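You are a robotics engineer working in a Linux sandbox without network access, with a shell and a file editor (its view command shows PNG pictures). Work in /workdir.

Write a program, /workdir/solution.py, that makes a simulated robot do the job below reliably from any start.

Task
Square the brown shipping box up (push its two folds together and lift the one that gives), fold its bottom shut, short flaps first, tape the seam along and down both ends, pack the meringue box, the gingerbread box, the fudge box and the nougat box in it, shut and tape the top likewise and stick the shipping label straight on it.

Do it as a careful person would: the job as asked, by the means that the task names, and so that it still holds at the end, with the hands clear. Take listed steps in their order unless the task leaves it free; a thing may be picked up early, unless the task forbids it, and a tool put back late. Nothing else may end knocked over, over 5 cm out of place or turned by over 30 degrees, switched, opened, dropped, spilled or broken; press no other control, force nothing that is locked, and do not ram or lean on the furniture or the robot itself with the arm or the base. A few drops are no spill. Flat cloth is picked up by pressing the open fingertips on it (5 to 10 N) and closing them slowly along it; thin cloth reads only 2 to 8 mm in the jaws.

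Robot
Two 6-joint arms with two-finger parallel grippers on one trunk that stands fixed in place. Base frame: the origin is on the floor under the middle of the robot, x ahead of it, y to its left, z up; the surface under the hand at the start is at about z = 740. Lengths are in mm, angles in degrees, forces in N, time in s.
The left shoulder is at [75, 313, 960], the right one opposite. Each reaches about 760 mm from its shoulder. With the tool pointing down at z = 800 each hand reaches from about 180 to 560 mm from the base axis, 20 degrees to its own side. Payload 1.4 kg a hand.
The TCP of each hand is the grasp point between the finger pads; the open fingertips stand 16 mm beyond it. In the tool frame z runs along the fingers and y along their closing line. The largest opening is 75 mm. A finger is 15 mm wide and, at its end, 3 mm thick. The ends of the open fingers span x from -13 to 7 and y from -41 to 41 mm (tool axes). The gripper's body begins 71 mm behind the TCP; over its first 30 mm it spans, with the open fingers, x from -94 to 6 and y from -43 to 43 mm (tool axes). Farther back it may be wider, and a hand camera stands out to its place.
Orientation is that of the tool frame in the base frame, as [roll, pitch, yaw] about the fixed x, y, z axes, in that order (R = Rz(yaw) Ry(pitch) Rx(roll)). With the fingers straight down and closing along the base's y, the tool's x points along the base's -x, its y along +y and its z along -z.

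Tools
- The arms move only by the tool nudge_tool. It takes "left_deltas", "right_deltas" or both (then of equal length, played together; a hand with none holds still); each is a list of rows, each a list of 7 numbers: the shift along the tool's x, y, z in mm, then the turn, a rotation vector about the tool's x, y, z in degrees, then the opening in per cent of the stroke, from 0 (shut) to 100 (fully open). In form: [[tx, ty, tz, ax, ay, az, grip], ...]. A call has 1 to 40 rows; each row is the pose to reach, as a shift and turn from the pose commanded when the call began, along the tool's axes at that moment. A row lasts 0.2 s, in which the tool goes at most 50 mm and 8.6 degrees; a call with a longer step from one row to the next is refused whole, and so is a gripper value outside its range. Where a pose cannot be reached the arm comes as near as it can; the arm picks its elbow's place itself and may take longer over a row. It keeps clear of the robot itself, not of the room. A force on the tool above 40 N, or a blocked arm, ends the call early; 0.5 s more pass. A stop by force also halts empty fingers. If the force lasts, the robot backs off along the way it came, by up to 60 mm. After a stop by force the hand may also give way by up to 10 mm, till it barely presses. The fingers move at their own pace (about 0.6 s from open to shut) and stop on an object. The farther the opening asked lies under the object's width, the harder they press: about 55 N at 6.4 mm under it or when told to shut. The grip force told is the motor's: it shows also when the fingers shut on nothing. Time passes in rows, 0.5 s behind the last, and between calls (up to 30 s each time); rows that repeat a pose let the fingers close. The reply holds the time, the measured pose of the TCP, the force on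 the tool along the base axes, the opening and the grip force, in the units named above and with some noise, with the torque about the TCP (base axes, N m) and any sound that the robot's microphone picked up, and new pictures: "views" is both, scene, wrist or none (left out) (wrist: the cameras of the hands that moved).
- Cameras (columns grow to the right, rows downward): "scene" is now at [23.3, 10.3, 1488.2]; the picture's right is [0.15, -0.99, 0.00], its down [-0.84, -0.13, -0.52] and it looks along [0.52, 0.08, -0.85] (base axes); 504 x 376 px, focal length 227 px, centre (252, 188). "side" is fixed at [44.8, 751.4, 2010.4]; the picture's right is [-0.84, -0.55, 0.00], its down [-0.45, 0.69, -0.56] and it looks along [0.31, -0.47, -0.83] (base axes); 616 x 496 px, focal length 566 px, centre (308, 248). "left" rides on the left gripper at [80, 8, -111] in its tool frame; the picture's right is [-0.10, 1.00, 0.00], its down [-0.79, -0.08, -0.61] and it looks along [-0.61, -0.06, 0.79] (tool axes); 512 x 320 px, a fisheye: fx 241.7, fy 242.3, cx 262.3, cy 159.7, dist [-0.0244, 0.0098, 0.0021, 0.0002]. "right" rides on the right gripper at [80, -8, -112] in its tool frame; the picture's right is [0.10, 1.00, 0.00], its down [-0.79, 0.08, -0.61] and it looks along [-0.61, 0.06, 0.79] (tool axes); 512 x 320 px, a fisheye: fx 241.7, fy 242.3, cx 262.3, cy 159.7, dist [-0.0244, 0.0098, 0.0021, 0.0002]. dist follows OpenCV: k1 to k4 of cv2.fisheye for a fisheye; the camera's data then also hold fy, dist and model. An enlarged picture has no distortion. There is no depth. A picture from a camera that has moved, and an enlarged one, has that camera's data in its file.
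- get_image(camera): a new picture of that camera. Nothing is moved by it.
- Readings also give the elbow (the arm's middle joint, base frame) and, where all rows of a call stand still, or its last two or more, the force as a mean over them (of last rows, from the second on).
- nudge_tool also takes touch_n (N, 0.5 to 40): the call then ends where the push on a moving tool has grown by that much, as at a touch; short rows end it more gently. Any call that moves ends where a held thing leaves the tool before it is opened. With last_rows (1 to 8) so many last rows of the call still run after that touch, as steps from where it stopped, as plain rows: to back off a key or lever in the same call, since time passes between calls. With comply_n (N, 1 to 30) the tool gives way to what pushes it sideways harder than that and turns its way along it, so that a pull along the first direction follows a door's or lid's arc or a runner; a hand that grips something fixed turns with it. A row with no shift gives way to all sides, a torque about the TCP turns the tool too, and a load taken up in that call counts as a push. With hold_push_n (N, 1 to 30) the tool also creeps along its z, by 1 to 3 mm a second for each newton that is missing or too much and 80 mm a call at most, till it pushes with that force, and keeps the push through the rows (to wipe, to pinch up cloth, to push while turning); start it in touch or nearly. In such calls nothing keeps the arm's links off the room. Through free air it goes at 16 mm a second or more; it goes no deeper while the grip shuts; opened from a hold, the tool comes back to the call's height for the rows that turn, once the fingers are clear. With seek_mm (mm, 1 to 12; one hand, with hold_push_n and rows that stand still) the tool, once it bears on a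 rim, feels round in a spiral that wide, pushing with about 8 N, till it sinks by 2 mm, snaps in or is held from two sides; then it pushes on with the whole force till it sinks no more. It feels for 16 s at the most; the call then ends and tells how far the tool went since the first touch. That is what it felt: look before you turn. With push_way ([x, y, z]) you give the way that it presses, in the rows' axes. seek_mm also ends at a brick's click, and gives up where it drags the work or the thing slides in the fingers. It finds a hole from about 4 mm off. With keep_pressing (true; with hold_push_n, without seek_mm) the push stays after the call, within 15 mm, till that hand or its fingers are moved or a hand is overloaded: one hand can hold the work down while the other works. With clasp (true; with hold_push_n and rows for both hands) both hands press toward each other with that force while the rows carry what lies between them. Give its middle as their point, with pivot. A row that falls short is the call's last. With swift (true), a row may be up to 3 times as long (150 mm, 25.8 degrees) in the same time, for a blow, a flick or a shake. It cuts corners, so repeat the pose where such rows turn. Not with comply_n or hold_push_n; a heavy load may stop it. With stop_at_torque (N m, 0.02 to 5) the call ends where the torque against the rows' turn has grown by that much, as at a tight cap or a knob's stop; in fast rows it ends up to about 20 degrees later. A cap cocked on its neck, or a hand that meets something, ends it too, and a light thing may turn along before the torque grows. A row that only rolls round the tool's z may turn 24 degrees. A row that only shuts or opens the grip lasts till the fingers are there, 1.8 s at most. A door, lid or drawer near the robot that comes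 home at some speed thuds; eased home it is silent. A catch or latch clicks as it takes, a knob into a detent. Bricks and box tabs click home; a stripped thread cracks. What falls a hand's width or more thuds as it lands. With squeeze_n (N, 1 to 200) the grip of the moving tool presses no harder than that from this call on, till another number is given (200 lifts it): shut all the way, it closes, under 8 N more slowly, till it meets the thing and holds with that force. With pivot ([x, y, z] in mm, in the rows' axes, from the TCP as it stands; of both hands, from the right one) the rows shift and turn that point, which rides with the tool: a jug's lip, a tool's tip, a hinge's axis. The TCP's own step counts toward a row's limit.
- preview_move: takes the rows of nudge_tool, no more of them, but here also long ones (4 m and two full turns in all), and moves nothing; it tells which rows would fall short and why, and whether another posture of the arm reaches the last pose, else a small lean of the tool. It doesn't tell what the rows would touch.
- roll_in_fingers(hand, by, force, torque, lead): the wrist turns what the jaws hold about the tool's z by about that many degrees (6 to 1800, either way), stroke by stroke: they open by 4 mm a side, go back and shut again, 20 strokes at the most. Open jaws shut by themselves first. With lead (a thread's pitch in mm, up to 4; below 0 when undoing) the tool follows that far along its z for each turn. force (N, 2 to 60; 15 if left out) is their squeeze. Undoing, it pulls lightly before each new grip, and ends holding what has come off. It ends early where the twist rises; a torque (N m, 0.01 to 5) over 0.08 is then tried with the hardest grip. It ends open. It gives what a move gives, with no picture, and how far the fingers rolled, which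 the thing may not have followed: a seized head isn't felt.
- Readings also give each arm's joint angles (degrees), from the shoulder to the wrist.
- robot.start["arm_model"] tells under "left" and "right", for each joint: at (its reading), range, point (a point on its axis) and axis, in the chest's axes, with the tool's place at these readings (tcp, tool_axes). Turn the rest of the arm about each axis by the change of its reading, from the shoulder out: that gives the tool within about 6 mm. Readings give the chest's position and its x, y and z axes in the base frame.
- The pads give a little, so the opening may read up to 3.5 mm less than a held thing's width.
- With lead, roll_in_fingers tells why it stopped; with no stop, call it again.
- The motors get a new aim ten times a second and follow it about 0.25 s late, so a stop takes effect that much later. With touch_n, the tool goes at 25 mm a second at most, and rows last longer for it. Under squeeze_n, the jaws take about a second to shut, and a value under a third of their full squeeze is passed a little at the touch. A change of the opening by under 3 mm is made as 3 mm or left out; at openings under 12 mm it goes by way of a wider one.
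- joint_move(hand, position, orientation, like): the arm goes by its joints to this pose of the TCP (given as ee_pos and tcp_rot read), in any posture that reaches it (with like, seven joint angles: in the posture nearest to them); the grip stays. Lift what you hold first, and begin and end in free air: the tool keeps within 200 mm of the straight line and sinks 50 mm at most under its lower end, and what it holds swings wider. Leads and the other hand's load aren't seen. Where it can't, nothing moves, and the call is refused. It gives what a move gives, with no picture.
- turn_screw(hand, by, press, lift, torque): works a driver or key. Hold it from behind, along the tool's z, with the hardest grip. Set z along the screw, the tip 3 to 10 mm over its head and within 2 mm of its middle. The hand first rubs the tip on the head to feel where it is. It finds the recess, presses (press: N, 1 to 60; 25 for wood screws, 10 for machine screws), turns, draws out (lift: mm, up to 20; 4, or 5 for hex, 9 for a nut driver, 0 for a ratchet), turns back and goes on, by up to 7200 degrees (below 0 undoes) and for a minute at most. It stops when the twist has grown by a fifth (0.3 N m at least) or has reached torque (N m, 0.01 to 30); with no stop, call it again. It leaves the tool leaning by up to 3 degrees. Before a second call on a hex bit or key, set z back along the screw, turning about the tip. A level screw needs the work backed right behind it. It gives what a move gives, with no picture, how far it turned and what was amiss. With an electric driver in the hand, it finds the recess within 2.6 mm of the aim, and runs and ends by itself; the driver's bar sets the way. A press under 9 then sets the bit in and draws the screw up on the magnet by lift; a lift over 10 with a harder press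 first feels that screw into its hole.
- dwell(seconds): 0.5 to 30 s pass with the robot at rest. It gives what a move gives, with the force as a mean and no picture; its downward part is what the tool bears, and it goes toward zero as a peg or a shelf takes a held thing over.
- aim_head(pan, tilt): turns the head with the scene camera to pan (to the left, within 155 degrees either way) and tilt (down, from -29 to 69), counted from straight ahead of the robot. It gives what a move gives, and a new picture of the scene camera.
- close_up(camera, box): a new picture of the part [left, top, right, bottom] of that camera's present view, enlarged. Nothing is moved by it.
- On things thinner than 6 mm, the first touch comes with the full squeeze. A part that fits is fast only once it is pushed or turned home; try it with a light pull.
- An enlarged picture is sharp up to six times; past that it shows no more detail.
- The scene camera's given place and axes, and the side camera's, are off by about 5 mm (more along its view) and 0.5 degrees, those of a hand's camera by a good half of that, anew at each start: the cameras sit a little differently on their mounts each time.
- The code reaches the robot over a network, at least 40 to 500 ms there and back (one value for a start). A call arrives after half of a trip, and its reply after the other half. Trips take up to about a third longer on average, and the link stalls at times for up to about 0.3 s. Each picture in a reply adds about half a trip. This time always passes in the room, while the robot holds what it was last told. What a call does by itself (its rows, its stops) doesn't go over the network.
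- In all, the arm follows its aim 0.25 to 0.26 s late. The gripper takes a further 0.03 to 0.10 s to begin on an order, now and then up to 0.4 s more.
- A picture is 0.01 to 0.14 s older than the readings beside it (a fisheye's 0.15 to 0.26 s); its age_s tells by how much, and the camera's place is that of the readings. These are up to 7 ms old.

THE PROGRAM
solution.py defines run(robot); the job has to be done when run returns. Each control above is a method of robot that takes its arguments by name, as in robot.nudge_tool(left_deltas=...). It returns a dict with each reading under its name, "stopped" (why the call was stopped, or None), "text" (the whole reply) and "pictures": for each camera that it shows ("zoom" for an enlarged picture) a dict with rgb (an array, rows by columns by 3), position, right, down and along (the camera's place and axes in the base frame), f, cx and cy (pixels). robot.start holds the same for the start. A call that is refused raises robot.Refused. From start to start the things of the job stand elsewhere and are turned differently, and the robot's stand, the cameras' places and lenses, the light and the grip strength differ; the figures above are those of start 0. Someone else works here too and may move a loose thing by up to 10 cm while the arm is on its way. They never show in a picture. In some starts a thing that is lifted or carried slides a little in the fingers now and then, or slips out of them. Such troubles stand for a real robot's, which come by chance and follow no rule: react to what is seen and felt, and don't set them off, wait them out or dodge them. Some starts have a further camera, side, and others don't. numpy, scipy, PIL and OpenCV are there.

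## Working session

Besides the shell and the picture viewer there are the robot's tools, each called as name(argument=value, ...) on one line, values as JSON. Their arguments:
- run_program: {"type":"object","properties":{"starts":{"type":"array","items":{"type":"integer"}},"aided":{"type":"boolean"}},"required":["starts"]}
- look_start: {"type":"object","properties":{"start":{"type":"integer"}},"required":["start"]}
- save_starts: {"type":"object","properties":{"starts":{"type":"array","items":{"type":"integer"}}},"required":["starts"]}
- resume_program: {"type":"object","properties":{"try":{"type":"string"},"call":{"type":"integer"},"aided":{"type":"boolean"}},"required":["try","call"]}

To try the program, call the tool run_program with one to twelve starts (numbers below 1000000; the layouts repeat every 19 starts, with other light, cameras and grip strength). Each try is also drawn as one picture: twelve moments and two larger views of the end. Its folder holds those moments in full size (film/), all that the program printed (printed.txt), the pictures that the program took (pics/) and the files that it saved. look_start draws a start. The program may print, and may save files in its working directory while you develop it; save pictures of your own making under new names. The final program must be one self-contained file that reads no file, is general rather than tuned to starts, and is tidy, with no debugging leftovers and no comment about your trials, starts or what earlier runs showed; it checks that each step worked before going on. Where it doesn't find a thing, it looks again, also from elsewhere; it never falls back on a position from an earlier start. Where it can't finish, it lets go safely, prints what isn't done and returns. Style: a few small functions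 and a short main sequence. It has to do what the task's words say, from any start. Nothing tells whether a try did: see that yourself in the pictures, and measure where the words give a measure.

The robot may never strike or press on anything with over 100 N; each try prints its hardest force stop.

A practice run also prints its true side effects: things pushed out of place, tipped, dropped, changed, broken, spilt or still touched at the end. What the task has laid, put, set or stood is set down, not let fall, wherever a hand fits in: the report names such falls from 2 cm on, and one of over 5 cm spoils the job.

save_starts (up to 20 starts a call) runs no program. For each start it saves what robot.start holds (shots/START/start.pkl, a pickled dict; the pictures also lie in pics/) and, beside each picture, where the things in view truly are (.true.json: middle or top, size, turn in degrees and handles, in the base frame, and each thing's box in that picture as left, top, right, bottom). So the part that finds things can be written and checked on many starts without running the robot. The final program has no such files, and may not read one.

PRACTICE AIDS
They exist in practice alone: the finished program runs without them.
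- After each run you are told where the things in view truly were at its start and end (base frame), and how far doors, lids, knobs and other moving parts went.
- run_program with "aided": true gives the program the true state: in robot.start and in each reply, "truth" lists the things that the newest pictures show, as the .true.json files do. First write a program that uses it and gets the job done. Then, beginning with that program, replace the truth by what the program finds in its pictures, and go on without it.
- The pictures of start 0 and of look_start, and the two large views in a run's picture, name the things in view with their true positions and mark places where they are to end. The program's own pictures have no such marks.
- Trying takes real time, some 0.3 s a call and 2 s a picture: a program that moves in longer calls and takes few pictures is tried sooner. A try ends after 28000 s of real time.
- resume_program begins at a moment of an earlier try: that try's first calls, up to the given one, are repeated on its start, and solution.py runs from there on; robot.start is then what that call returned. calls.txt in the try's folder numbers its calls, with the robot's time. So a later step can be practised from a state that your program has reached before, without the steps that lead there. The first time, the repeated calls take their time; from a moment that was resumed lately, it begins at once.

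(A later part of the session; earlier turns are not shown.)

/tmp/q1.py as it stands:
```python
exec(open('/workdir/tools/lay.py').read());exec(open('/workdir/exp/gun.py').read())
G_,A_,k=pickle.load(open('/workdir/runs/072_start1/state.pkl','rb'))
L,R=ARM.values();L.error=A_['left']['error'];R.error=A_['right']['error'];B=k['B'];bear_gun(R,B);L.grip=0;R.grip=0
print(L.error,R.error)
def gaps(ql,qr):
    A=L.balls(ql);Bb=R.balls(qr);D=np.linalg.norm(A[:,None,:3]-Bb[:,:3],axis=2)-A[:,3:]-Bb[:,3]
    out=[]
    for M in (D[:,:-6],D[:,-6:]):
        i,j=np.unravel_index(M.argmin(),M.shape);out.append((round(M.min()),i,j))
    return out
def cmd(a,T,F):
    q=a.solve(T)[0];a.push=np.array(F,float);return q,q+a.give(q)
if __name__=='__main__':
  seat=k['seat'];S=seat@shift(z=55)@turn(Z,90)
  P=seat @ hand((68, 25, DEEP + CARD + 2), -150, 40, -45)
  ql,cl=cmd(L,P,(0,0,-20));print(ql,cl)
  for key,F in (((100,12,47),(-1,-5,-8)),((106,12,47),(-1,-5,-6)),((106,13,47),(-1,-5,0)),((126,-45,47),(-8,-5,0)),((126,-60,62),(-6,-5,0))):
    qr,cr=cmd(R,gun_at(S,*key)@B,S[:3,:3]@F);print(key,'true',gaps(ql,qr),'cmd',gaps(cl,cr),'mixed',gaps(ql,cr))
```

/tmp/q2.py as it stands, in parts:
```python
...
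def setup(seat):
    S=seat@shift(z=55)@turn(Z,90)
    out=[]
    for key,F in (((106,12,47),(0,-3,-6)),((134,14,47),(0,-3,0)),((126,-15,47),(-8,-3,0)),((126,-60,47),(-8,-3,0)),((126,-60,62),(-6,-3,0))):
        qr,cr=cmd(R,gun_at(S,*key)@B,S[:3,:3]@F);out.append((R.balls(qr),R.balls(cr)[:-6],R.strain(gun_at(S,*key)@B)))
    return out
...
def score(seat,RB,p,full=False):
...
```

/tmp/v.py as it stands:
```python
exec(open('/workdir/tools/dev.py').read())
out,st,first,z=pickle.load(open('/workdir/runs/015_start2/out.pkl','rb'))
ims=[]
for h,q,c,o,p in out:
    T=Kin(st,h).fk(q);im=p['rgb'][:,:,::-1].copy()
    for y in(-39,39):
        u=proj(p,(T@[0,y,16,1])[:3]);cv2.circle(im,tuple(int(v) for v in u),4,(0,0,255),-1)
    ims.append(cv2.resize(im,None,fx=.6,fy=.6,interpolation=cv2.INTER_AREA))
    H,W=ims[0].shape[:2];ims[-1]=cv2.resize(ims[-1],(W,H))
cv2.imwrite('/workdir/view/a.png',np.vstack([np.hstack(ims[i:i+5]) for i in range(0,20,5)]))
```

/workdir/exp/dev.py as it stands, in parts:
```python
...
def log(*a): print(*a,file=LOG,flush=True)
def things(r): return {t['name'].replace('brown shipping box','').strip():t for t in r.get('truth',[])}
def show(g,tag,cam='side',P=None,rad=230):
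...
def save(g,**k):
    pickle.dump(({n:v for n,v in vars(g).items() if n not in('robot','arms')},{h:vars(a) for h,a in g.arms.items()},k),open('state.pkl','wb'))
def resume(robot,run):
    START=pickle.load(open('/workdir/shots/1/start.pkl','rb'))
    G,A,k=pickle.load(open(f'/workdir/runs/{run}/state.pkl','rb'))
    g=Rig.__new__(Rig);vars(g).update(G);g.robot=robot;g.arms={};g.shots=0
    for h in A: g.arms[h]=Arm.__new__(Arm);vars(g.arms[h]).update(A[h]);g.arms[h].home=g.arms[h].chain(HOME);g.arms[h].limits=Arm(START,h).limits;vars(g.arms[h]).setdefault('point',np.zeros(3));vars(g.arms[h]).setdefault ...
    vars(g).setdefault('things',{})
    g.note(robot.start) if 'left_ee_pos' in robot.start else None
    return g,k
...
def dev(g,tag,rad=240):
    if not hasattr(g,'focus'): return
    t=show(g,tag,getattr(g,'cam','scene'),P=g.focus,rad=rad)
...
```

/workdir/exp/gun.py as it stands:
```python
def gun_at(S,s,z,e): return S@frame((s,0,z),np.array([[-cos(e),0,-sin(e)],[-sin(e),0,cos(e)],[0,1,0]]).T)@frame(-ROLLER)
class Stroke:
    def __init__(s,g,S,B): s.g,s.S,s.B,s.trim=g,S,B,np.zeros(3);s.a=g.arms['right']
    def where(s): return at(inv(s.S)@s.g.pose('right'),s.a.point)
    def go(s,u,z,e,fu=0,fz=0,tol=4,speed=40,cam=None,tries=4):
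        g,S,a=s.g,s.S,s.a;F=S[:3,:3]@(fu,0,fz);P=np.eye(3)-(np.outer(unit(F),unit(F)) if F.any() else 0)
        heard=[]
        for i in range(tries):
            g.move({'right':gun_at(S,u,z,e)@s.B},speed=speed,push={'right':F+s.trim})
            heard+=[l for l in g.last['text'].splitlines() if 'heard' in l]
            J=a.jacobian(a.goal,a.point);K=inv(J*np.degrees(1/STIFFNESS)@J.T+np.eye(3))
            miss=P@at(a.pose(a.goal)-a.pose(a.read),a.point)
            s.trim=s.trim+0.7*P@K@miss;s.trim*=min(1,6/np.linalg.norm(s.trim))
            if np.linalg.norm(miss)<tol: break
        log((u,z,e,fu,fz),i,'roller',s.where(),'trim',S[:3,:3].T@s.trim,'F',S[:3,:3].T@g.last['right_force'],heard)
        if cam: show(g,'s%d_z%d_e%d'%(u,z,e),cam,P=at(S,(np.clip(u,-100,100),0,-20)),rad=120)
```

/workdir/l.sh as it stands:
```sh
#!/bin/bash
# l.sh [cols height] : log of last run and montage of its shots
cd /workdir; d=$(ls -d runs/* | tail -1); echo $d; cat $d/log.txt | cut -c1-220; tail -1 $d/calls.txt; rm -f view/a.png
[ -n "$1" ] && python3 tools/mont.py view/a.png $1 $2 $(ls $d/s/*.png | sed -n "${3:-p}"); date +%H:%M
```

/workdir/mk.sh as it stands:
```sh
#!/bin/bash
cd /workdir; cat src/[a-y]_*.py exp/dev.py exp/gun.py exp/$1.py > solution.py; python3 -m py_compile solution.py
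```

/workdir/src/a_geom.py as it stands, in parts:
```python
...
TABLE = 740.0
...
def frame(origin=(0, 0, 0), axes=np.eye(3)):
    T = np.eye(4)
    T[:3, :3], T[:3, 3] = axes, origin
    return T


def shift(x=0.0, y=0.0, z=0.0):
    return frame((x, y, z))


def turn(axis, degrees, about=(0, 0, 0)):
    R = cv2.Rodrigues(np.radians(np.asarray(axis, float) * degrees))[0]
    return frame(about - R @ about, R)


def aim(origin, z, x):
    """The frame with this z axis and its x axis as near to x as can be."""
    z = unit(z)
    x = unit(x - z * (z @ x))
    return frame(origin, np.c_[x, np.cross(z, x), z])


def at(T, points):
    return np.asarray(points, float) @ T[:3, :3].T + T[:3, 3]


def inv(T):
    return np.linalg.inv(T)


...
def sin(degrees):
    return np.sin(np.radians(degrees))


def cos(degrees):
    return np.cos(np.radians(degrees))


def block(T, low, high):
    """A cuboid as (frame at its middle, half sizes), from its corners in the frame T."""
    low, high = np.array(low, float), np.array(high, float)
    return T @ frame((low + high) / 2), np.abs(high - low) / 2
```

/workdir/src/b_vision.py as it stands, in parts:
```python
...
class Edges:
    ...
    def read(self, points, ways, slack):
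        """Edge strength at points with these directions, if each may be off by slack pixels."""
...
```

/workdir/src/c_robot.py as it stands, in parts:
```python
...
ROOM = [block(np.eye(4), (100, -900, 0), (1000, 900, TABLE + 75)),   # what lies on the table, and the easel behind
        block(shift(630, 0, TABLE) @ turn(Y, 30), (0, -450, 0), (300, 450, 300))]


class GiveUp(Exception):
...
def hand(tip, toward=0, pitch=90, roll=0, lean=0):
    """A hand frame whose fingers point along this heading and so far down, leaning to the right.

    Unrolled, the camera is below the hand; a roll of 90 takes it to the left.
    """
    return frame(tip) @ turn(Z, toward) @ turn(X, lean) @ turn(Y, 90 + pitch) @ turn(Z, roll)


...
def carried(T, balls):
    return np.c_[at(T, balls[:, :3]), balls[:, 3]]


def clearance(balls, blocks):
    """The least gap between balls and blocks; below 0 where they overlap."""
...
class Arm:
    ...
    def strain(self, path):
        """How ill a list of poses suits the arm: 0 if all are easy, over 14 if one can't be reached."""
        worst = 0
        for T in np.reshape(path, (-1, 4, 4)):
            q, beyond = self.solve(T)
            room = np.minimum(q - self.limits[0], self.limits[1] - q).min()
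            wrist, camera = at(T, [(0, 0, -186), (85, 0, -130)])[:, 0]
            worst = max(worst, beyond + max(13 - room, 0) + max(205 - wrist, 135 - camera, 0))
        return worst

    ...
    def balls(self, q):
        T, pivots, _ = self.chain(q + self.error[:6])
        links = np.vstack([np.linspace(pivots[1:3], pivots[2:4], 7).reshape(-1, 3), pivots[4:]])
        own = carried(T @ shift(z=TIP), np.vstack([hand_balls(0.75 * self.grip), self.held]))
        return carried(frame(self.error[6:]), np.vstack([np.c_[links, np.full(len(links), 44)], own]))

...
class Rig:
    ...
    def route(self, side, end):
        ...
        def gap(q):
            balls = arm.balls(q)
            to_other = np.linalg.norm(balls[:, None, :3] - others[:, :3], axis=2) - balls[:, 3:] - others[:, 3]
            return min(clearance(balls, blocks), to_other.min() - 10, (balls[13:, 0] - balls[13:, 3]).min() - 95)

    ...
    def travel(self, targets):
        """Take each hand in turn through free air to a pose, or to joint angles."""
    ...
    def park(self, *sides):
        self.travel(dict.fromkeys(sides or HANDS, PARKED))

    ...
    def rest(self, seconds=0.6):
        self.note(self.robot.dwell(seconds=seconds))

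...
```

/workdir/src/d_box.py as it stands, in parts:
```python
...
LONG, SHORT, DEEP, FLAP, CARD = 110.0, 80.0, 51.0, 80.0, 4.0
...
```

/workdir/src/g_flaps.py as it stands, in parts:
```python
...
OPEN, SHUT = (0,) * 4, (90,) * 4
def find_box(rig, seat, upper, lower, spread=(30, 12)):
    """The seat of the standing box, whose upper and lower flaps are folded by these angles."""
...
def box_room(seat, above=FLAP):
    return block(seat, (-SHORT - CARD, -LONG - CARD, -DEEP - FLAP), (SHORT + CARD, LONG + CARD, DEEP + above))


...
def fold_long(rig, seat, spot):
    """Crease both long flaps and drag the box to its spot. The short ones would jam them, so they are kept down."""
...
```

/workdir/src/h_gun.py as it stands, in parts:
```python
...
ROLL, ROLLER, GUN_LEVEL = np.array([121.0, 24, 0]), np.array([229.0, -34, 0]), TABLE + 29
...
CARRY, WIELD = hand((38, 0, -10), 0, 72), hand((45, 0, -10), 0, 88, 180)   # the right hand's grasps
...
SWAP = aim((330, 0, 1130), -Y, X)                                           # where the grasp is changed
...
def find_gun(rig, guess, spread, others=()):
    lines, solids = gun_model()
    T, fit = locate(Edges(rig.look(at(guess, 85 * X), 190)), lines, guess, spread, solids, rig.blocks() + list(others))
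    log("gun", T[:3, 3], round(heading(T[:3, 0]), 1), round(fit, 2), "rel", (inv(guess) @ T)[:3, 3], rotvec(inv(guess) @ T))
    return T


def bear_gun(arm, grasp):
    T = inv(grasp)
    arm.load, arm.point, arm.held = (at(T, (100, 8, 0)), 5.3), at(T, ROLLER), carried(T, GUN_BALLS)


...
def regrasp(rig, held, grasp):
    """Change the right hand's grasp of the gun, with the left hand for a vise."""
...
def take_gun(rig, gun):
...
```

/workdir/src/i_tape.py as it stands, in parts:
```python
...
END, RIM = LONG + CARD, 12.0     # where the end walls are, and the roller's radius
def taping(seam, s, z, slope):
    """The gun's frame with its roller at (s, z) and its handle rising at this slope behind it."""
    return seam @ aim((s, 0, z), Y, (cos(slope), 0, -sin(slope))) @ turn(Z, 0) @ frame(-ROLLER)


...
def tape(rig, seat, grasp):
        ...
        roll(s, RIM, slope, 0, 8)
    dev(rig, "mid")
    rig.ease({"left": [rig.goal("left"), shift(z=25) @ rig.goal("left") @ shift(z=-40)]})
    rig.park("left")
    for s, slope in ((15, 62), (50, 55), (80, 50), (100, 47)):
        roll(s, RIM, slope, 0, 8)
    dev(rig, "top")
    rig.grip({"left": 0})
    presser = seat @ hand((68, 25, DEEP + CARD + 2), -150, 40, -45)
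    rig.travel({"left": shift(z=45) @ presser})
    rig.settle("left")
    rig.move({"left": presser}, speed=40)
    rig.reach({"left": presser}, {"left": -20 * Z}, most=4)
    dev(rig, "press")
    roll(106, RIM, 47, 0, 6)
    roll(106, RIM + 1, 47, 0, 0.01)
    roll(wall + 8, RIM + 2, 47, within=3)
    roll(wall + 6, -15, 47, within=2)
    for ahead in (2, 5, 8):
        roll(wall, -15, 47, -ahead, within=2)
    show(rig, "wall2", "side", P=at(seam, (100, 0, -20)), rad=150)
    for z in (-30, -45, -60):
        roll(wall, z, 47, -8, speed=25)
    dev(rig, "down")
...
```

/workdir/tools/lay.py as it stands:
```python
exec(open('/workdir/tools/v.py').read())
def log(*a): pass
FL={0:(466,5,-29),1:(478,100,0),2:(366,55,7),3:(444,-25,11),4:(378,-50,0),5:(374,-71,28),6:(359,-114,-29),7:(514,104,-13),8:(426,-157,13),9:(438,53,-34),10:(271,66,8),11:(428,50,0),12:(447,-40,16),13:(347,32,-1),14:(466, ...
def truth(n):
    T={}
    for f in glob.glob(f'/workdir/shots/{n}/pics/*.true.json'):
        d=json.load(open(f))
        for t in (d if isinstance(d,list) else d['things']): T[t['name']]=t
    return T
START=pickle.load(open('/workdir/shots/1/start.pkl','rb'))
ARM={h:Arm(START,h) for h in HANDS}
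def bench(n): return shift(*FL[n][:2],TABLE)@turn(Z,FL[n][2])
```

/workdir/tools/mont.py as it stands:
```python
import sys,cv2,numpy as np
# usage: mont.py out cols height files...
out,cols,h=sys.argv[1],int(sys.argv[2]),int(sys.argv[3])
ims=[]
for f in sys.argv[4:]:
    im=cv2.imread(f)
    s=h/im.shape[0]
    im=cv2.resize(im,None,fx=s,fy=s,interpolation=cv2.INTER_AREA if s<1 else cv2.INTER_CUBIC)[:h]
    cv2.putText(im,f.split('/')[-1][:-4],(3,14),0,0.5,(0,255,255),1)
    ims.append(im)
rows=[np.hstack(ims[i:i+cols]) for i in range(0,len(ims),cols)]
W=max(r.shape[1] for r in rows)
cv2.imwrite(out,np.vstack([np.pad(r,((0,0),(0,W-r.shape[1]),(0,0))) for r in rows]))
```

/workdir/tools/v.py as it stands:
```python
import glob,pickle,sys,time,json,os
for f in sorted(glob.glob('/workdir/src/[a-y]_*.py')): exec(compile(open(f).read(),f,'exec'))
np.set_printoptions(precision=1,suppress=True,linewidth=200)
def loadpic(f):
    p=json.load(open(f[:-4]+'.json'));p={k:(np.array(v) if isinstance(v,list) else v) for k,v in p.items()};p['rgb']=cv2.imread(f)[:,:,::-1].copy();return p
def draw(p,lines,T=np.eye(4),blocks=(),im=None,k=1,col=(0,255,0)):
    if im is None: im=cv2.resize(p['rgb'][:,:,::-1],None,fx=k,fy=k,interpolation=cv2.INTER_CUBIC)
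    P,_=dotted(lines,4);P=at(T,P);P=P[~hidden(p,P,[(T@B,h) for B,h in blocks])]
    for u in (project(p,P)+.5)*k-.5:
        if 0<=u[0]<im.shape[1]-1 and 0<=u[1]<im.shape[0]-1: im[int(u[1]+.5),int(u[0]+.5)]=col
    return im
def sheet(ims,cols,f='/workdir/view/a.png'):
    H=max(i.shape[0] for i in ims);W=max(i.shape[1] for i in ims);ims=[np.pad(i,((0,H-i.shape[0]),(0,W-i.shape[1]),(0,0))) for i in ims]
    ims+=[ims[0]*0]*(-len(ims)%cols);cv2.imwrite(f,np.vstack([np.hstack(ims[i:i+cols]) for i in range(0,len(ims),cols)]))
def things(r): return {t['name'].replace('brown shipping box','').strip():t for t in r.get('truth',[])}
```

```bash
cd /workdir && ./l.sh 1 496
```

```text
runs/075_start1
route right 7 (0, 18) 36.608631649198514 6.03982318773501
wrist [ 90.  40. 890.] q [ 85.3  41.9 129.1 -76.  115.4 -44.5] the arm would meet the robot's body
wrist [120.  40. 880.] q [ 80.6  44.5 127.6 -77.2 110.8 -44.6] the arm would meet the robot's body
wrist [150.  40. 860.] q [ 76.2  49.4 124.9 -79.5 106.3 -44.8] the arm would meet the robot's body
wrist [180.  40. 860.] q [ 71.8  50.1 122.6 -77.9 102.  -44.9] the arm would meet the robot's body
wrist [ 90. -40. 890.] q [ 83.8  36.4 148.7 -90.2 114.  -44.6] the arm would meet the robot's body
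wrist [120. -40. 880.] q [ 78.   39.6 147.  -91.8 108.1 -44.7] joint 4 at its end (1 is at the shoulder)
wrist [150. -40. 880.] q [ 72.4  39.9 145.2 -90.2 102.5 -44.9] joint 4 at its end (1 is at the shoulder)
wrist [180. -40. 870.] q [ 67.1  43.1 142.  -90.4  97.3 -45. ] joint 4 at its end (1 is at the shoulder)
wrist [  90. -120.  920.] q [ 81.3  22.3 168.1 -95.4 111.4 -44.6] joint 4 at its end (1 is at the shoulder)
wrist [ 120. -120.  920.] q [ 73.4  22.5 166.5 -94.2 103.5 -44.8] joint 4 at its end (1 is at the shoulder)
wrist [ 150. -120.  920.] q [ 66.1  23.  164.1 -92.2  96.2 -45. ] joint 4 at its end (1 is at the shoulder)
wrist [ 180. -120.  910.] q [ 59.5  27.7 160.6 -93.5  89.7 -45.2] joint 4 at its end (1 is at the shoulder)
side |  | in None None | box None None | tips [252.3 472.  996.5] [ 300.7  113.3 1177. ]
357 675.8 s get_image
11:38
```

View /workdir/view/a.png

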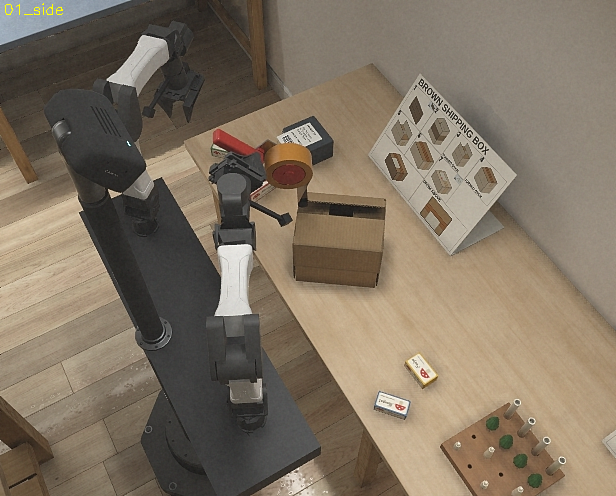

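```bash
cd /workdir && python3 - <<'E'
import re
p='src/c_robot.py';s=open(p).read()
s=s.replace('''        block(shift(630, 0, TABLE) @ turn(Y, 30), (0, -450, 0), (300, 450, 300))]
''','''        block(shift(630, 0, TABLE) @ turn(Y, 30), (0, -450, 0), (300, 450, 300))]
TRUNK = [block(np.eye(4), (-100, -420, 0), (115, 420, 830)), block(np.eye(4), (-40, -35, 0), (30, 35, 1600))]
''')
s=s.replace('''            wrist, camera = at(T, [(0, 0, -186), (85, 0, -130)])[:, 0]
            worst = max(worst, beyond + max(13 - room, 0) + max(205 - wrist, 135 - camera, 0))
''','''            gap = clearance(carried(T, np.array([(0, 0, -186, 85), (85, 0, -130, 40)])), TRUNK)
            worst = max(worst, beyond + max(13 - room, 0) + max(-gap, 0))
''')
s=s.replace("to_other.min() - 10, (balls[13:, 0] - balls[13:, 3]).min() - 95)","to_other.min() - 10, clearance(balls[13:], TRUNK) - 5)")
open(p,'w').write(s)
E
cat > /tmp/q4.py <<'E'
exec(open('/tmp/q2.py').read().split('lo=np.array')[0])
for pose in ((68,15,-160,45,-60),(68,15,-165,40,-70),(66,10,-165,45,-45),(66,10,-160,50,-45),(66,0,-165,50,-90),(60,0,-165,45,-70),(66,20,-150,55,0)):
  print(pose)
  for cy in (50,20,-40,-100):
    print('  ',cy,[np.round(score(seat,setup(seat),pose,True)[1:6]).tolist() for seat in (shift(445,cy,z)@turn(Z,67) for z in (871,795))])
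E
python3 /tmp/q4.py; python3 - <<'E'
exec(open('/workdir/tools/lay.py').read())
print(list(truth(0)));print(truth(1)['label feeder'],truth(1)['shipping label'],truth(1)['meringue box'],truth(1)['red tape gun'])
for n in range(19):
    T=truth(n);print(n,FL[n],*[(k[:4],np.round(T[k]['centre'][:2]).astype(int).tolist(),round(T[k]['yaw'])) for k in ('red tape gun','label feeder','meringue box','gingerbread box','fudge box','nougat box') if k in T])
E
```

```text
[ 0.   0.1  1.  -0.  -1.2 -2.  -5.3 -2.5  2.6] [ -0.5   0.4   0.1  -3.8  -1.3   2.1 -27.2  -7.1   2.3]
(68, 15, -160, 45, -60)
   50 [[48.0, 76.0, 1.0, 18.0, -7.0], [46.0, 67.0, 0.0, 32.0, 19.0]]
   20 [[69.0, 90.0, 0.0, 20.0, -7.0], [66.0, 84.0, 0.0, 35.0, 19.0]]
   -40 [[70.0, 119.0, 0.0, 23.0, -7.0], [70.0, 115.0, 0.0, 38.0, 19.0]]
   -100 [[70.0, 140.0, 0.0, 24.0, -7.0], [70.0, 134.0, 0.0, 39.0, 19.0]]
(68, 15, -165, 40, -70)
   50 [[53.0, 83.0, 10.0, 12.0, -7.0], [54.0, 74.0, 0.0, 26.0, 16.0]]
   20 [[73.0, 99.0, 6.0, 15.0, -7.0], [73.0, 89.0, 0.0, 30.0, 16.0]]
   -40 [[75.0, 127.0, 0.0, 20.0, -7.0], [75.0, 121.0, 0.0, 35.0, 16.0]]
   -100 [[75.0, 151.0, 0.0, 22.0, -7.0], [75.0, 148.0, 0.0, 37.0, 16.0]]
(66, 10, -165, 45, -45)
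   50 [[44.0, 74.0, 10.0, 10.0, -7.0], [43.0, 61.0, 0.0, 26.0, 19.0]]
   20 [[65.0, 88.0, 6.0, 13.0, -7.0], [63.0, 78.0, 0.0, 28.0, 19.0]]
   -40 [[70.0, 112.0, 2.0, 15.0, -7.0], [70.0, 108.0, 0.0, 31.0, 19.0]]
   -100 [[70.0, 135.0, 4.0, 14.0, -7.0], [70.0, 127.0, 0.0, 31.0, 19.0]]
(66, 10, -160, 50, -45)
   50 [[41.0, 65.0, 3.0, 15.0, -7.0], [39.0, 58.0, 0.0, 30.0, 22.0]]
   20 [[60.0, 80.0, 0.0, 16.0, -7.0], [59.0, 75.0, 0.0, 32.0, 22.0]]
   -40 [[63.0, 106.0, 0.0, 18.0, -7.0], [63.0, 102.0, 0.0, 34.0, 22.0]]
   -100 [[63.0, 126.0, 0.0, 15.0, -7.0], [63.0, 117.0, 0.0, 32.0, 22.0]]
(66, 0, -165, 50, -90)
   50 [[45.0, 76.0, 16.0, 7.0, -7.0], [45.0, 68.0, 0.0, 23.0, 21.0]]
   20 [[45.0, 91.0, 14.0, 8.0, -7.0], [45.0, 84.0, 0.0, 24.0, 21.0]]
   -40 [[45.0, 120.0, 22.0, 8.0, -7.0], [45.0, 114.0, 0.0, 26.0, 21.0]]
   -100 [[45.0, 154.0, 31.0, -0.0, -7.0], [45.0, 140.0, 0.0, 23.0, 21.0]]
(60, 0, -165, 45, -70)
   50 [[47.0, 74.0, 13.0, 9.0, -7.0], [47.0, 65.0, 0.0, 25.0, 19.0]]
   20 [[63.0, 88.0, 10.0, 11.0, -7.0], [63.0, 80.0, 0.0, 27.0, 19.0]]
   -40 [[63.0, 116.0, 7.0, 13.0, -7.0], [63.0, 110.0, 0.0, 29.0, 19.0]]
   -100 [[63.0, 145.0, 21.0, 8.0, -7.0], [63.0, 136.0, 0.0, 28.0, 19.0]]
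(66, 20, -150, 55, 0)
   50 [[27.0, 47.0, 0.0, 23.0, -7.0], [27.0, 57.0, 0.0, 39.0, 26.0]]
   20 [[27.0, 61.0, 0.0, 25.0, -7.0], [27.0, 65.0, 0.0, 40.0, 26.0]]
   -40 [[27.0, 79.0, 0.0, 25.0, -7.0], [27.0, 75.0, 0.0, 41.0, 26.0]]
   -100 [[27.0, 91.0, 0.0, 24.0, -7.0], [27.0, 82.0, 0.0, 40.0, 26.0]]
['meringue box', 'brown shipping box inside', 'gingerbread box', 'fudge box', 'nougat box', 'shipping label', 'brown shipping box right bottom flap', 'brown shipping box back bottom flap', 'brown shipping box back wall', 'brown shipping box back top flap', 'brown shipping box front bottom flap', 'red tape gun', 'brown shipping box left bottom flap', 'brown shipping box left wall', 'brown shipping box front top flap', 'brown shipping box left top flap']Traceback (most recent call last):
  File "<stdin>", line 2, in <module>
KeyError: 'label feeder'
```

```bash
cd /workdir && python3 - <<'E'
exec(open('/workdir/tools/lay.py').read())
print(truth(1)['shipping label'],truth(1)['meringue box'],truth(1)['red tape gun'])
for n in range(19):
    T=truth(n);print(n,FL[n],*[(k[:4],np.round(T[k]['centre'][:2]).astype(int).tolist(),round(T[k]['yaw'])) for k in ('red tape gun','shipping label','meringue box','gingerbread box','fudge box','nougat box') if k in T])
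E
python3 tools/mont.py view/a.png 5 300 $(for i in 0 1 2 3 4 5 6 7 8 9 10 11 12 13 14 15 16 17 18; do ls shots/$i/pics/*scene.png; done)
```

```text
{'name': 'shipping label', 'centre': [583.0, 400.0, 815.0], 'size': [76.0, 114.0, 0.0], 'yaw': -90.0, 'tilt': 0, 'foot_top_z': [814.0, 816.0]} {'name': 'meringue box', 'centre': [409.0, 337.0, 761.0], 'size': [100.0, 50.0, 42.0], 'yaw': -169.0, 'tilt': 0, 'foot_top_z': [740.0, 782.0], 'box': [112, 138, 166, 198]} {'name': 'red tape gun', 'centre': [486.0, -204.0, 769.0], 'size': [307.0, 125.0, 58.0], 'yaw': -2.0, 'tilt': 0, 'foot_top_z': [740.0, 798.0], 'handles': [[392.0, -218.0, 769.0]], 'box': [-2, 158, 55, 234]}
0 (466, 5, -29) ('red ', [566, -213], -7) ('ship', [512, 390], -109) ('meri', [397, 285], -116) ('ging', [386, 494], -124) ('fudg', [631, -405], 38) ('noug', [439, -404], -151)
1 (478, 100, 0) ('red ', [486, -204], -2) ('ship', [583, 400], -90) ('meri', [409, 337], -169) ('ging', [401, 509], -46) ('fudg', [491, -370], 93) ('noug', [379, -408], 130)
2 (366, 55, 7) ('red ', [415, -233], -13) ('ship', [443, 361], -109) ('meri', [299, 331], 21) ('ging', [307, 452], -174) ('fudg', [294, -393], -6) ('noug', [421, -422], -126)
3 (444, -25, 11) ('red ', [416, -323], 5) ('ship', [482, 305], -97) ('meri', [302, 275], 10) ('ging', [361, 407], -25) ('fudg', [290, -525], 150) ('noug', [456, -473], -48)
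4 (378, -50, 0) ('red ', [387, -353], -2) ('ship', [483, 250], -90) ('meri', [373, 403], 19) ('ging', [250, 234], 72) ('fudg', [271, -542], 149) ('noug', [382, -527], -5)
5 (374, -71, 28) ('red ', [445, -322], 2) ('ship', [543, 224], -112) ('meri', [342, 211], 19) ('ging', [320, 326], 142) ('fudg', [308, -590], -82) ('noug', [519, -469], -56)
6 (359, -114, -29) ('ship', [535, 182], -105) ('meri', [255, 170], -59) ('ging', [362, 192], -64) ('fudg', [275, -572], 156) ('noug', [467, -554], -60)
7 (514, 104, -13) ('ship', [564, 388], -98) ('meri', [358, 310], -98) ('ging', [444, 474], 68) ('fudg', [325, -419], 121) ('noug', [454, -434], 166)
8 (426, -157, 13) ('ship', [643, 171], -95) ('meri', [457, 320], -162) ('ging', [483, 194], -115) ('fudg', [550, -624], 129) ('noug', [661, -557], -11)
9 (438, 53, -34) ('ship', [647, 377], -62) ('meri', [348, 360], 153) ('ging', [450, 482], -101) ('fudg', [316, -409], -31) ('noug', [451, -369], 155)
10 (271, 66, 8) ('red ', [432, -269], -4) ('ship', [483, 347], -99) ('meri', [219, 356], -93) ('ging', [304, 461], 7) ('fudg', [320, -429], 58) ('noug', [214, -408], -58)
11 (428, 50, 0) ('red ', [437, -253], -2) ('ship', [533, 350], -90) ('meri', [326, 314], -135) ('ging', [351, 509], -112) ('fudg', [294, -394], 151) ('noug', [489, -438], 29)
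12 (447, -40, 16) ('ship', [485, 272], -61) ('meri', [363, 236], -73) ('ging', [393, 458], 160) ('fudg', [415, -469], -8) ('noug', [531, -500], 162)
13 (347, 32, -1) ('red ', [386, -304], -2) ('ship', [483, 300], -90) ('meri', [358, 338], 76) ('ging', [322, 454], -146) ('fudg', [290, -468], -82) ('noug', [532, -180], -141)
14 (466, -9, 17) ('red ', [475, -263], 3) ('ship', [528, 296], -108) ('meri', [365, 276], 91) ('ging', [338, 400], 29) ('fudg', [324, -403], 34) ('noug', [556, -466], -89)
15 (428, 50, 0) ('red ', [436, -254], -2) ('ship', [533, 350], -90) ('meri', [403, 489], 167) ('ging', [440, 320], 117) ('fudg', [385, -425], 8) ('noug', [541, -395], 132)
16 (486, -31, -4) ('red ', [386, -354], -2) ('ship', [483, 250], -90) ('meri', [357, 404], 170) ('ging', [291, 232], 1) ('fudg', [309, -509], -80) ('noug', [460, -495], 96)
17 (469, -58, 16) ('ship', [609, 227], -103) ('meri', [383, 218], 115) ('ging', [445, 365], -175) ('fudg', [447, -463], -12) ('noug', [394, -558], -71)
18 (378, 50, 0) ('red ', [386, -254], -2) ('ship', [483, 350], -90) ('meri', [360, 316], -17) ('ging', [334, 450], -92) ('fudg', [404, -428], 12) ('noug', [296, -411], -64)
```

View /workdir/view/a.png

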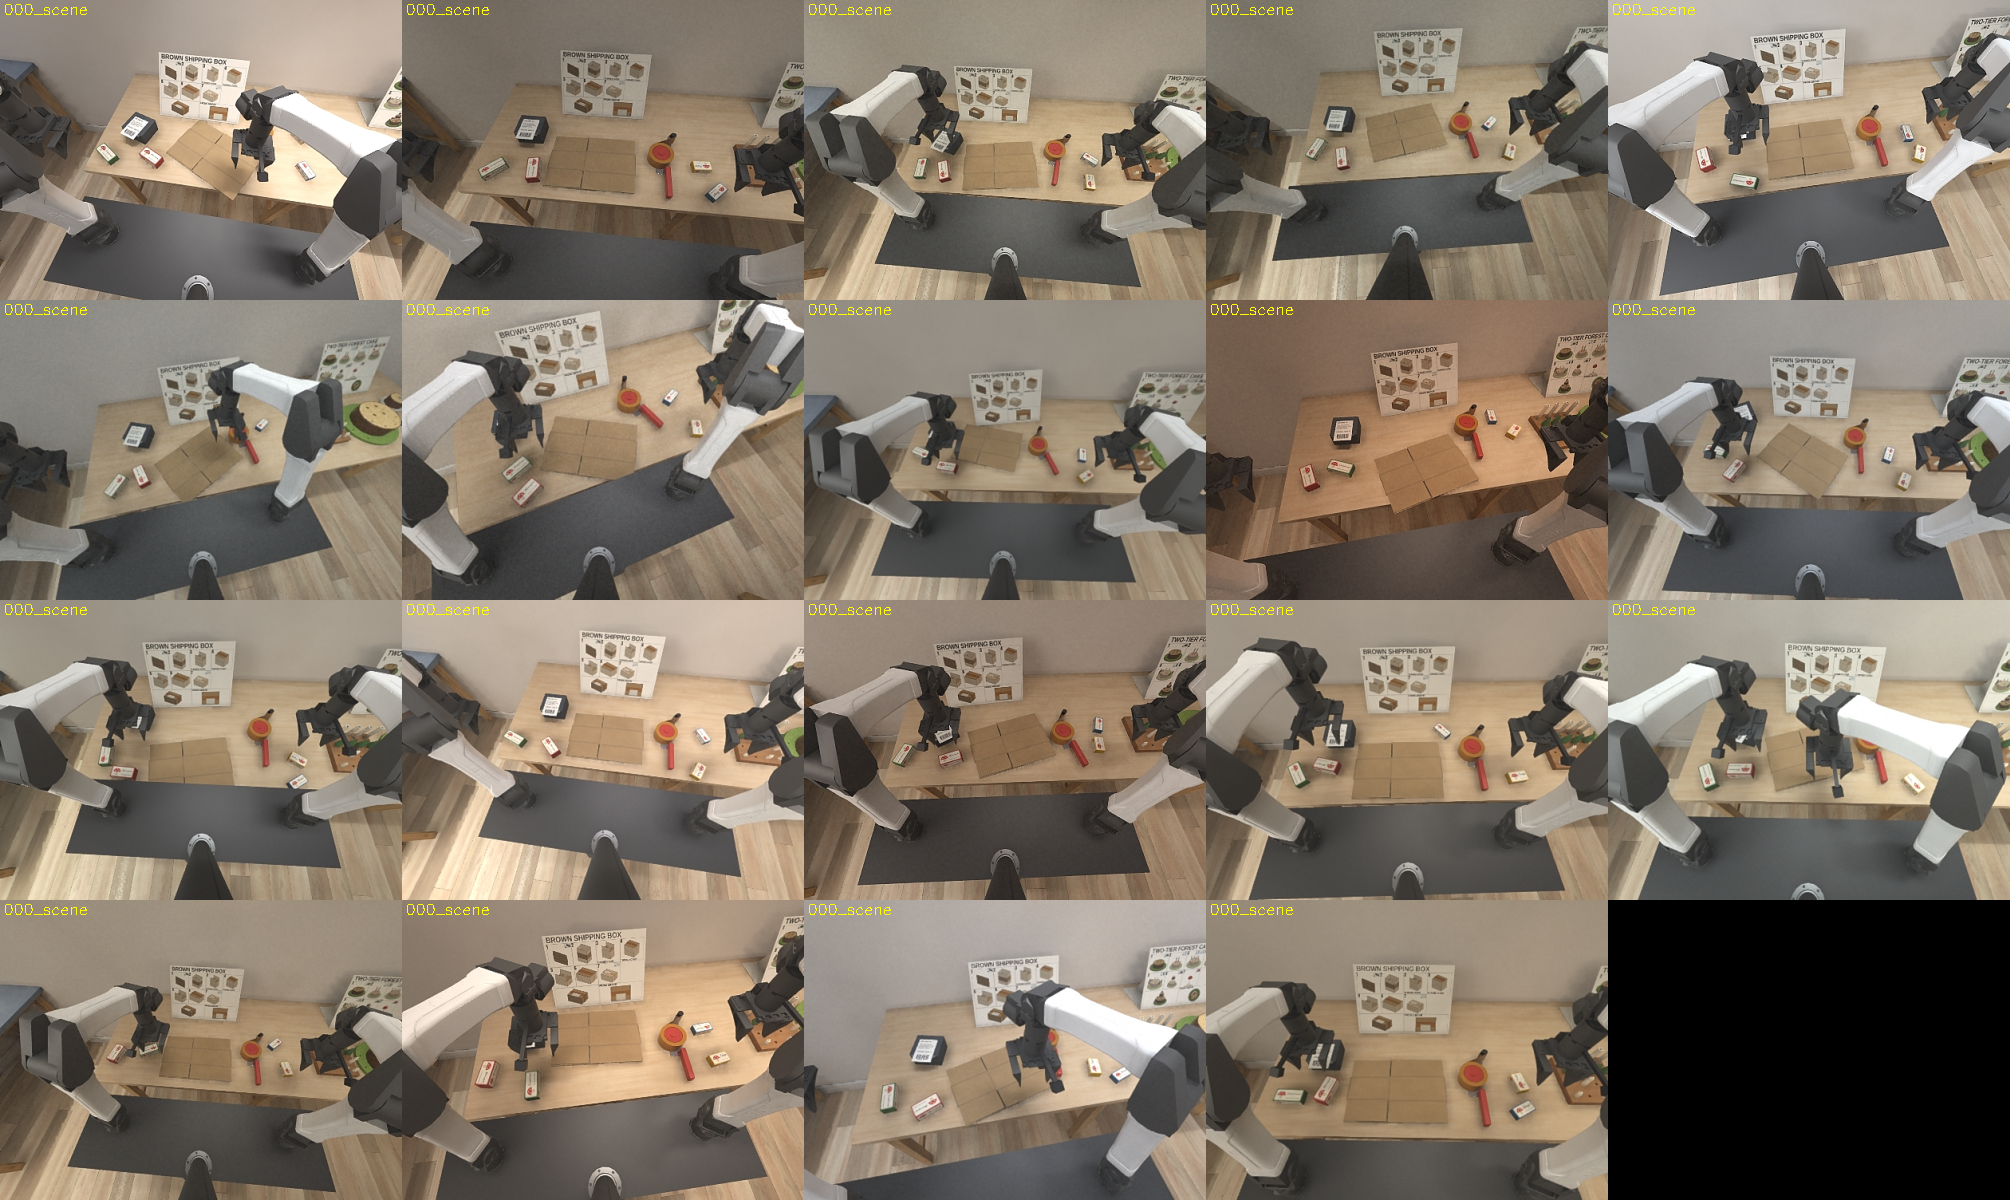

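```bash
cd /workdir && cat exp/e33.py exp/e34.py exp/e8.py exp/e18.py exp/e20.py exp/e21.py; tail -5 runs/072_start1/calls.txt
```

```text
def run(robot):
    g,k=resume(robot,'048_start1');g.focus=np.array([465,0,930.]);g.cam='scene'
    spot=shift(480,25,871)@turn(Z,55);g.things['box']=box_room(k['seat'])
    fold_long(g,k['seat'],spot);g.things['box']=box_room(spot,60)
    g.park();dev(g,'end')
    seat=find_box(g,spot,(45,88,53,88),OPEN);save(g,seat=seat)
def run(robot):
    g,k=resume(robot,'070_start1');g.focus=np.array([440,-220,850.]);g.cam='scene';g.watch='red tape gun'
    seat=k['seat']
    G=find_gun(g,shift(385,-220,GUN_LEVEL),(30,30,0,0,0,15))
    take_gun(g,G);g.focus=np.array([400,0,1130.])
    B=regrasp(g,CARRY,WIELD)
    g.rest();dev(g,'wield')
    T=find_gun(g,g.pose('right')@inv(B),(8,8,8,5,8,5))
    g.travel({'right':turn(X,-45,SWAP[:3,3])@SWAP@B});g.rest();dev(g,'tilted')
    T=find_gun(g,g.pose('right')@inv(B),(8,8,8,5,8,5))
    save(g,seat=seat,B=B,home=G)
def run(robot):
    g=Rig(robot);g.side=robot.start['pictures'].get('side')
    for h in HANDS: g.anchor(h)
    g.swing({h:PARKED for h in HANDS})
    g.camera=g.note(robot.aim_head(pan=0,tilt=55))['pictures']['scene']
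    B=box_blocks(skew=2);L=block_edges(B)
    T,s=locate(Edges(g.look((430,-30,TABLE),300)),L,aim((400,-30,TABLE+6.8),-X,-Y),(170,0,170,0,45,0),B);log(T[:3,3],s)
    p=g.look(T[:3,3],165)
    T2,s=locate(Edges(p),L,T,(12,18,12,1,1,1),B);log(T2[:3,3],rotvec(inv(T)@T2),s)
    g.camera_error=shift(z=TABLE+6.8-T2[2,3]);T2=g.camera_error@T2
    V={}
    for h in HANDS:
        V[h]=show_fingers(g,h);fit_arm(g.arms[h],V[h])
    z=[g.look([470,y,750],250) for y in(350,0,-350)]
    pickle.dump((V,robot.start,p,z),open('out.pkl','wb'))
    g.rest();save(g,box=T2)
def run(robot):
    g,k=resume(robot,'017_start1');B=k['box'];c=B[:3,3];F=shift(c[0],c[1],TABLE)@turn(Z,heading(B[:3,0])+90);g.focus=c+70*Z
    g.grip({'left':0})
    prise(g,F)
    g.swing({'left':PARKED});dev(g,'after')
    F=find_flat(g,F,200,(50,15))
    erect(g,F)
    g.swing({h:PARKED for h in HANDS});g.rest(5);dev(g,'end');save(g,bench=F)
def run(robot):
    g,k=resume(robot,'042_start1');F=k['bench'];g.focus=np.array([450,20,880.]);g.cam='side'
    B=box_blocks(skew=93)
    T,s=locate(Edges(g.look((460,20,820),190)),block_edges(B),F@shift(y=-66)@lying(93),(50,0,50,0,15,0),B);log(T[:3,3],s)
    seat=frame(T[:3,3])@turn(Z,heading(T[:3,0])+90)
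    upend(g,seat@shift(-33),shift(475,0,TABLE+164)@turn(Z,22),185)
    g.swing({h:PARKED for h in HANDS});g.cam='scene';dev(g,'end');save(g)
def run(robot):
    g,k=resume(robot,'046_start1');g.focus=np.array([465,0,930.]);g.cam='scene'
    seat=find_box(g,shift(475,0,TABLE+131)@turn(Z,22),OPEN,OPEN)
    fold_short(g,seat)
    g.swing({h:PARKED for h in HANDS});dev(g,'end')
    seat=find_box(g,seat,(0,90,0,90),OPEN);save(g,seat=seat)
484 896.3 s nudge_tool
485 896.7 s close_up
486 905.6 s nudge_tool
487 906.0 s close_up
488 906.5 s close_up
```

```bash
cd /workdir && python3 - <<'E'
p='exp/dev.py';s=open(p).read()
s=s.replace("def resume(robot,run):","""def mark(g,name,**k):
    g.rest(0.5);save(g,**k);os.rename('state.pkl',name+'.pkl');log('MARK',name,'%.1f'%g.last['time'])
def resume(robot,run,name='state'):""").replace("{run}/state.pkl","{run}/{name}.pkl").replace("    vars(g).setdefault('things',{})\n","    vars(g).setdefault('things',{});g.watch=None\n")
open(p,'w').write(s)
p='src/i_tape.py';s=open(p).read()
s=s.replace("return seam @ aim((s, 0, z), Y, (cos(slope), 0, -sin(slope))) @ turn(Z, 0) @ frame(-ROLLER)","return seam @ aim((s, 0, z), Y, (-cos(slope), 0, -sin(slope))) @ frame(-ROLLER)")
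s=s.replace("gun_at(","taping(")
s=s.replace("hand((68, 25, DEEP + CARD + 2), -150, 40, -45)","hand((68, 15, DEEP + CARD + 2), -160, 45, -60)")
s=s.replace('''    dev(rig, "press")
''','''    dev(rig, "press")
    mark(rig, "press", seat=seat, B=grasp)
''')
open(p,'w').write(s)
E
cat >> l.sh <<'E'
grep MARK $d/log.txt | while read a n t; do echo "$n -> call $(awk -v t=$t '$2<=t+0.35 && $4=="dwell"{c=$1}END{print c}' $d/calls.txt)"; done
E
python3 - <<'E'
exec(open('/workdir/tools/lay.py').read());exec(open('/workdir/exp/gun.py').read())
print(taping(np.eye(4),10,20,47)-gun_at(np.eye(4),10,20,47))
E
cat > exp/e38.py <<'E'
def run(robot):
    g,k=resume(robot,'048_start1');g.focus=np.array([455,10,930.]);g.cam='scene'
    spot=shift(445,20,871)@turn(Z,68);g.things['box']=box_room(k['seat'])
    fold_long(g,k['seat'],spot);g.things['box']=box_room(spot,60)
    g.park();dev(g,'end')
    seat=find_box(g,spot,(45,88,53,88),OPEN);g.things['box']=box_room(seat,60);mark(g,'long',seat=seat)
    G=find_gun(g,shift(385,-220,GUN_LEVEL),(30,30,0,0,0,15));f=g.focus;del g.focus
    take_gun(g,G)
    B=regrasp(g,CARRY,WIELD);g.rest()
    T=find_gun(g,g.pose('right')@inv(B),(6,3,6,0,8,2));B=inv(T)@g.pose('right');bear_gun(g.arms['right'],B)
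    g.focus=f;mark(g,'wield',seat=seat,B=B,home=G)
    tape(g,seat,B)
    g.travel({'right':turn(Z,-40,(60,-300,0))@SWAP@B})
    show(g,'end','scene',P=seat[:3,3],rad=130);show(g,'endS','side',P=seat[:3,3],rad=130)
    mark(g,'taped',seat=seat,B=B,home=G)
E
./mk.sh e38
```

```text
[[-0. -0.  0.  0.]
 [ 0.  0.  0.  0.]
 [-0.  0.  0.  0.]
 [ 0.  0.  0.  0.]]
```

resume_program(try="048_start1", call=214, aided=true)

```text
start 1: the program ran to its end; ended at 906 s after 260 calls; force stops 0; side effects: order gun is still touched; picture: runs/076_start1/film.png
truly, at the start (base frame, mm): meringue box middle [409.0, 337.0, 761.0], turned -169.0 degrees; brown shipping box inside top [433.0, 180.0, 823.0], turned -90.0 degrees; gingerbread box middle [401.0, 509.0, 757.0], turned -46.0 degrees; fudge box middle [491.0, -370.0, 755.0], turned 93.0 degrees; nougat box middle [379.0, -408.0, 754.0], turned 130.0 degrees; shipping label middle [583.0, 400.0, 815.0], turned -90.0 degrees; short toadstool stem middle [448.0, -570.0, 777.0], turned -90.0 degrees; tall toadstool stem middle [498.0, -620.0, 788.0], turned -90.0 degrees; chocolate fir middle [548.0, -570.0, 795.0], turned -90.0 degrees; red tape gun middle [486.0, -204.0, 769.0], turned -2.0 degrees; short toadstool stem middle [448.0, -670.0, 777.0], turned -90.0 degrees; chocolate fir middle [548.0, -620.0, 795.0], turned -90.0 degrees; cake pillar middle [598.0, -570.0, 801.0], turned -90.0 degrees; drying block middle [523.0, -645.0, 754.0], turned -90.0 degrees; chocolate fir middle [548.0, -670.0, 795.0], turned -90.0 degrees; cake pillar middle [598.0, -620.0, 801.0], turned -90.0 degrees
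truly, at the end (base frame, mm): brown shipping box middle [425.0, -58.0, 871.0], turned -23.0 degrees; meringue box middle [409.0, 338.0, 761.0], turned -168.0 degrees; brown shipping box inside top [458.0, 17.0, 916.0], turned -23.0 degrees; gingerbread box middle [401.0, 509.0, 757.0], turned -46.0 degrees; fudge box middle [491.0, -370.0, 755.0], turned 93.0 degrees; nougat box middle [379.0, -408.0, 754.0], turned 130.0 degrees; shipping label middle [583.0, 400.0, 815.0], turned -90.0 degrees; red tape gun middle [536.0, -294.0, 1149.0], turned -39.0 degrees; brown shipping box front bottom flap middle [441.0, -20.0, 922.0], turned to 90.0 degrees (shut 90.0, open 0.0); brown shipping box right bottom flap middle [524.0, -11.0, 918.0], turned to 90.0 degrees (shut 90.0, open 0.0); brown shipping box right wall middle [561.0, -27.0, 871.0], turned to 89.5 degrees (shut 90.0, open 0.0); brown shipping box back bottom flap middle [475.0, 55.0, 922.0], turned to 90.3 degrees (shut 90.0, open 0.0); brown shipping box left bottom flap middle [393.0, 45.0, 918.0], turned to 90.0 degrees (shut 90.0, open 0.0); brown shipping box front top flap middle [425.0, -57.0, 780.0], turned to 0.6 degrees (shut 90.0, open 0.0); brown shipping box right top flap middle [561.0, -27.0, 784.0], turned to 0.3 degrees (shut 90.0, open 0.0); label feeder middle [609.0, 400.0, 777.0], turned -90.0 degrees
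truly, parts that move: brown shipping box front bottom flap turns from 90 (shut) to 0 (open) degrees: 0.5 at the start, -0.7 to 90.3 on the way, 90 at the end; brown shipping box left bottom flap turns from 90 (shut) to 0 (open) degrees: 80.8 at the start, 80.7 to 92.3 on the way, 90 at the end; brown shipping box right bottom flap turns from 90 (shut) to 0 (open) degrees: 80.9 at the start, 80.7 to 93.1 on the way, 90 at the end; brown shipping box back bottom flap turns from 90 (shut) to 0 (open) degrees: 0.4 at the start, -0.1 to 90.3 on the way, 90.3 at the end; brown shipping box left wall turns from 90 (shut) to 0 (open) degrees: 89.9 at the start, 89.4 to 91.1 on the way, 89.5 at the end; brown shipping box right wall turns from 90 (shut) to 0 (open) degrees: 89.9 at the start, 89.4 to 91.1 on the way, 89.5 at the end; brown shipping box back wall turns from 90 (shut) to 0 (open) degrees: 90.1 at the start, 88.9 to 90.6 on the way, 90.5 at the end; brown shipping box front top flap turns from 90 (shut) to 0 (open) degrees: 0.9 at the start, 0 to 3.4 on the way, 0.6 at the end
```

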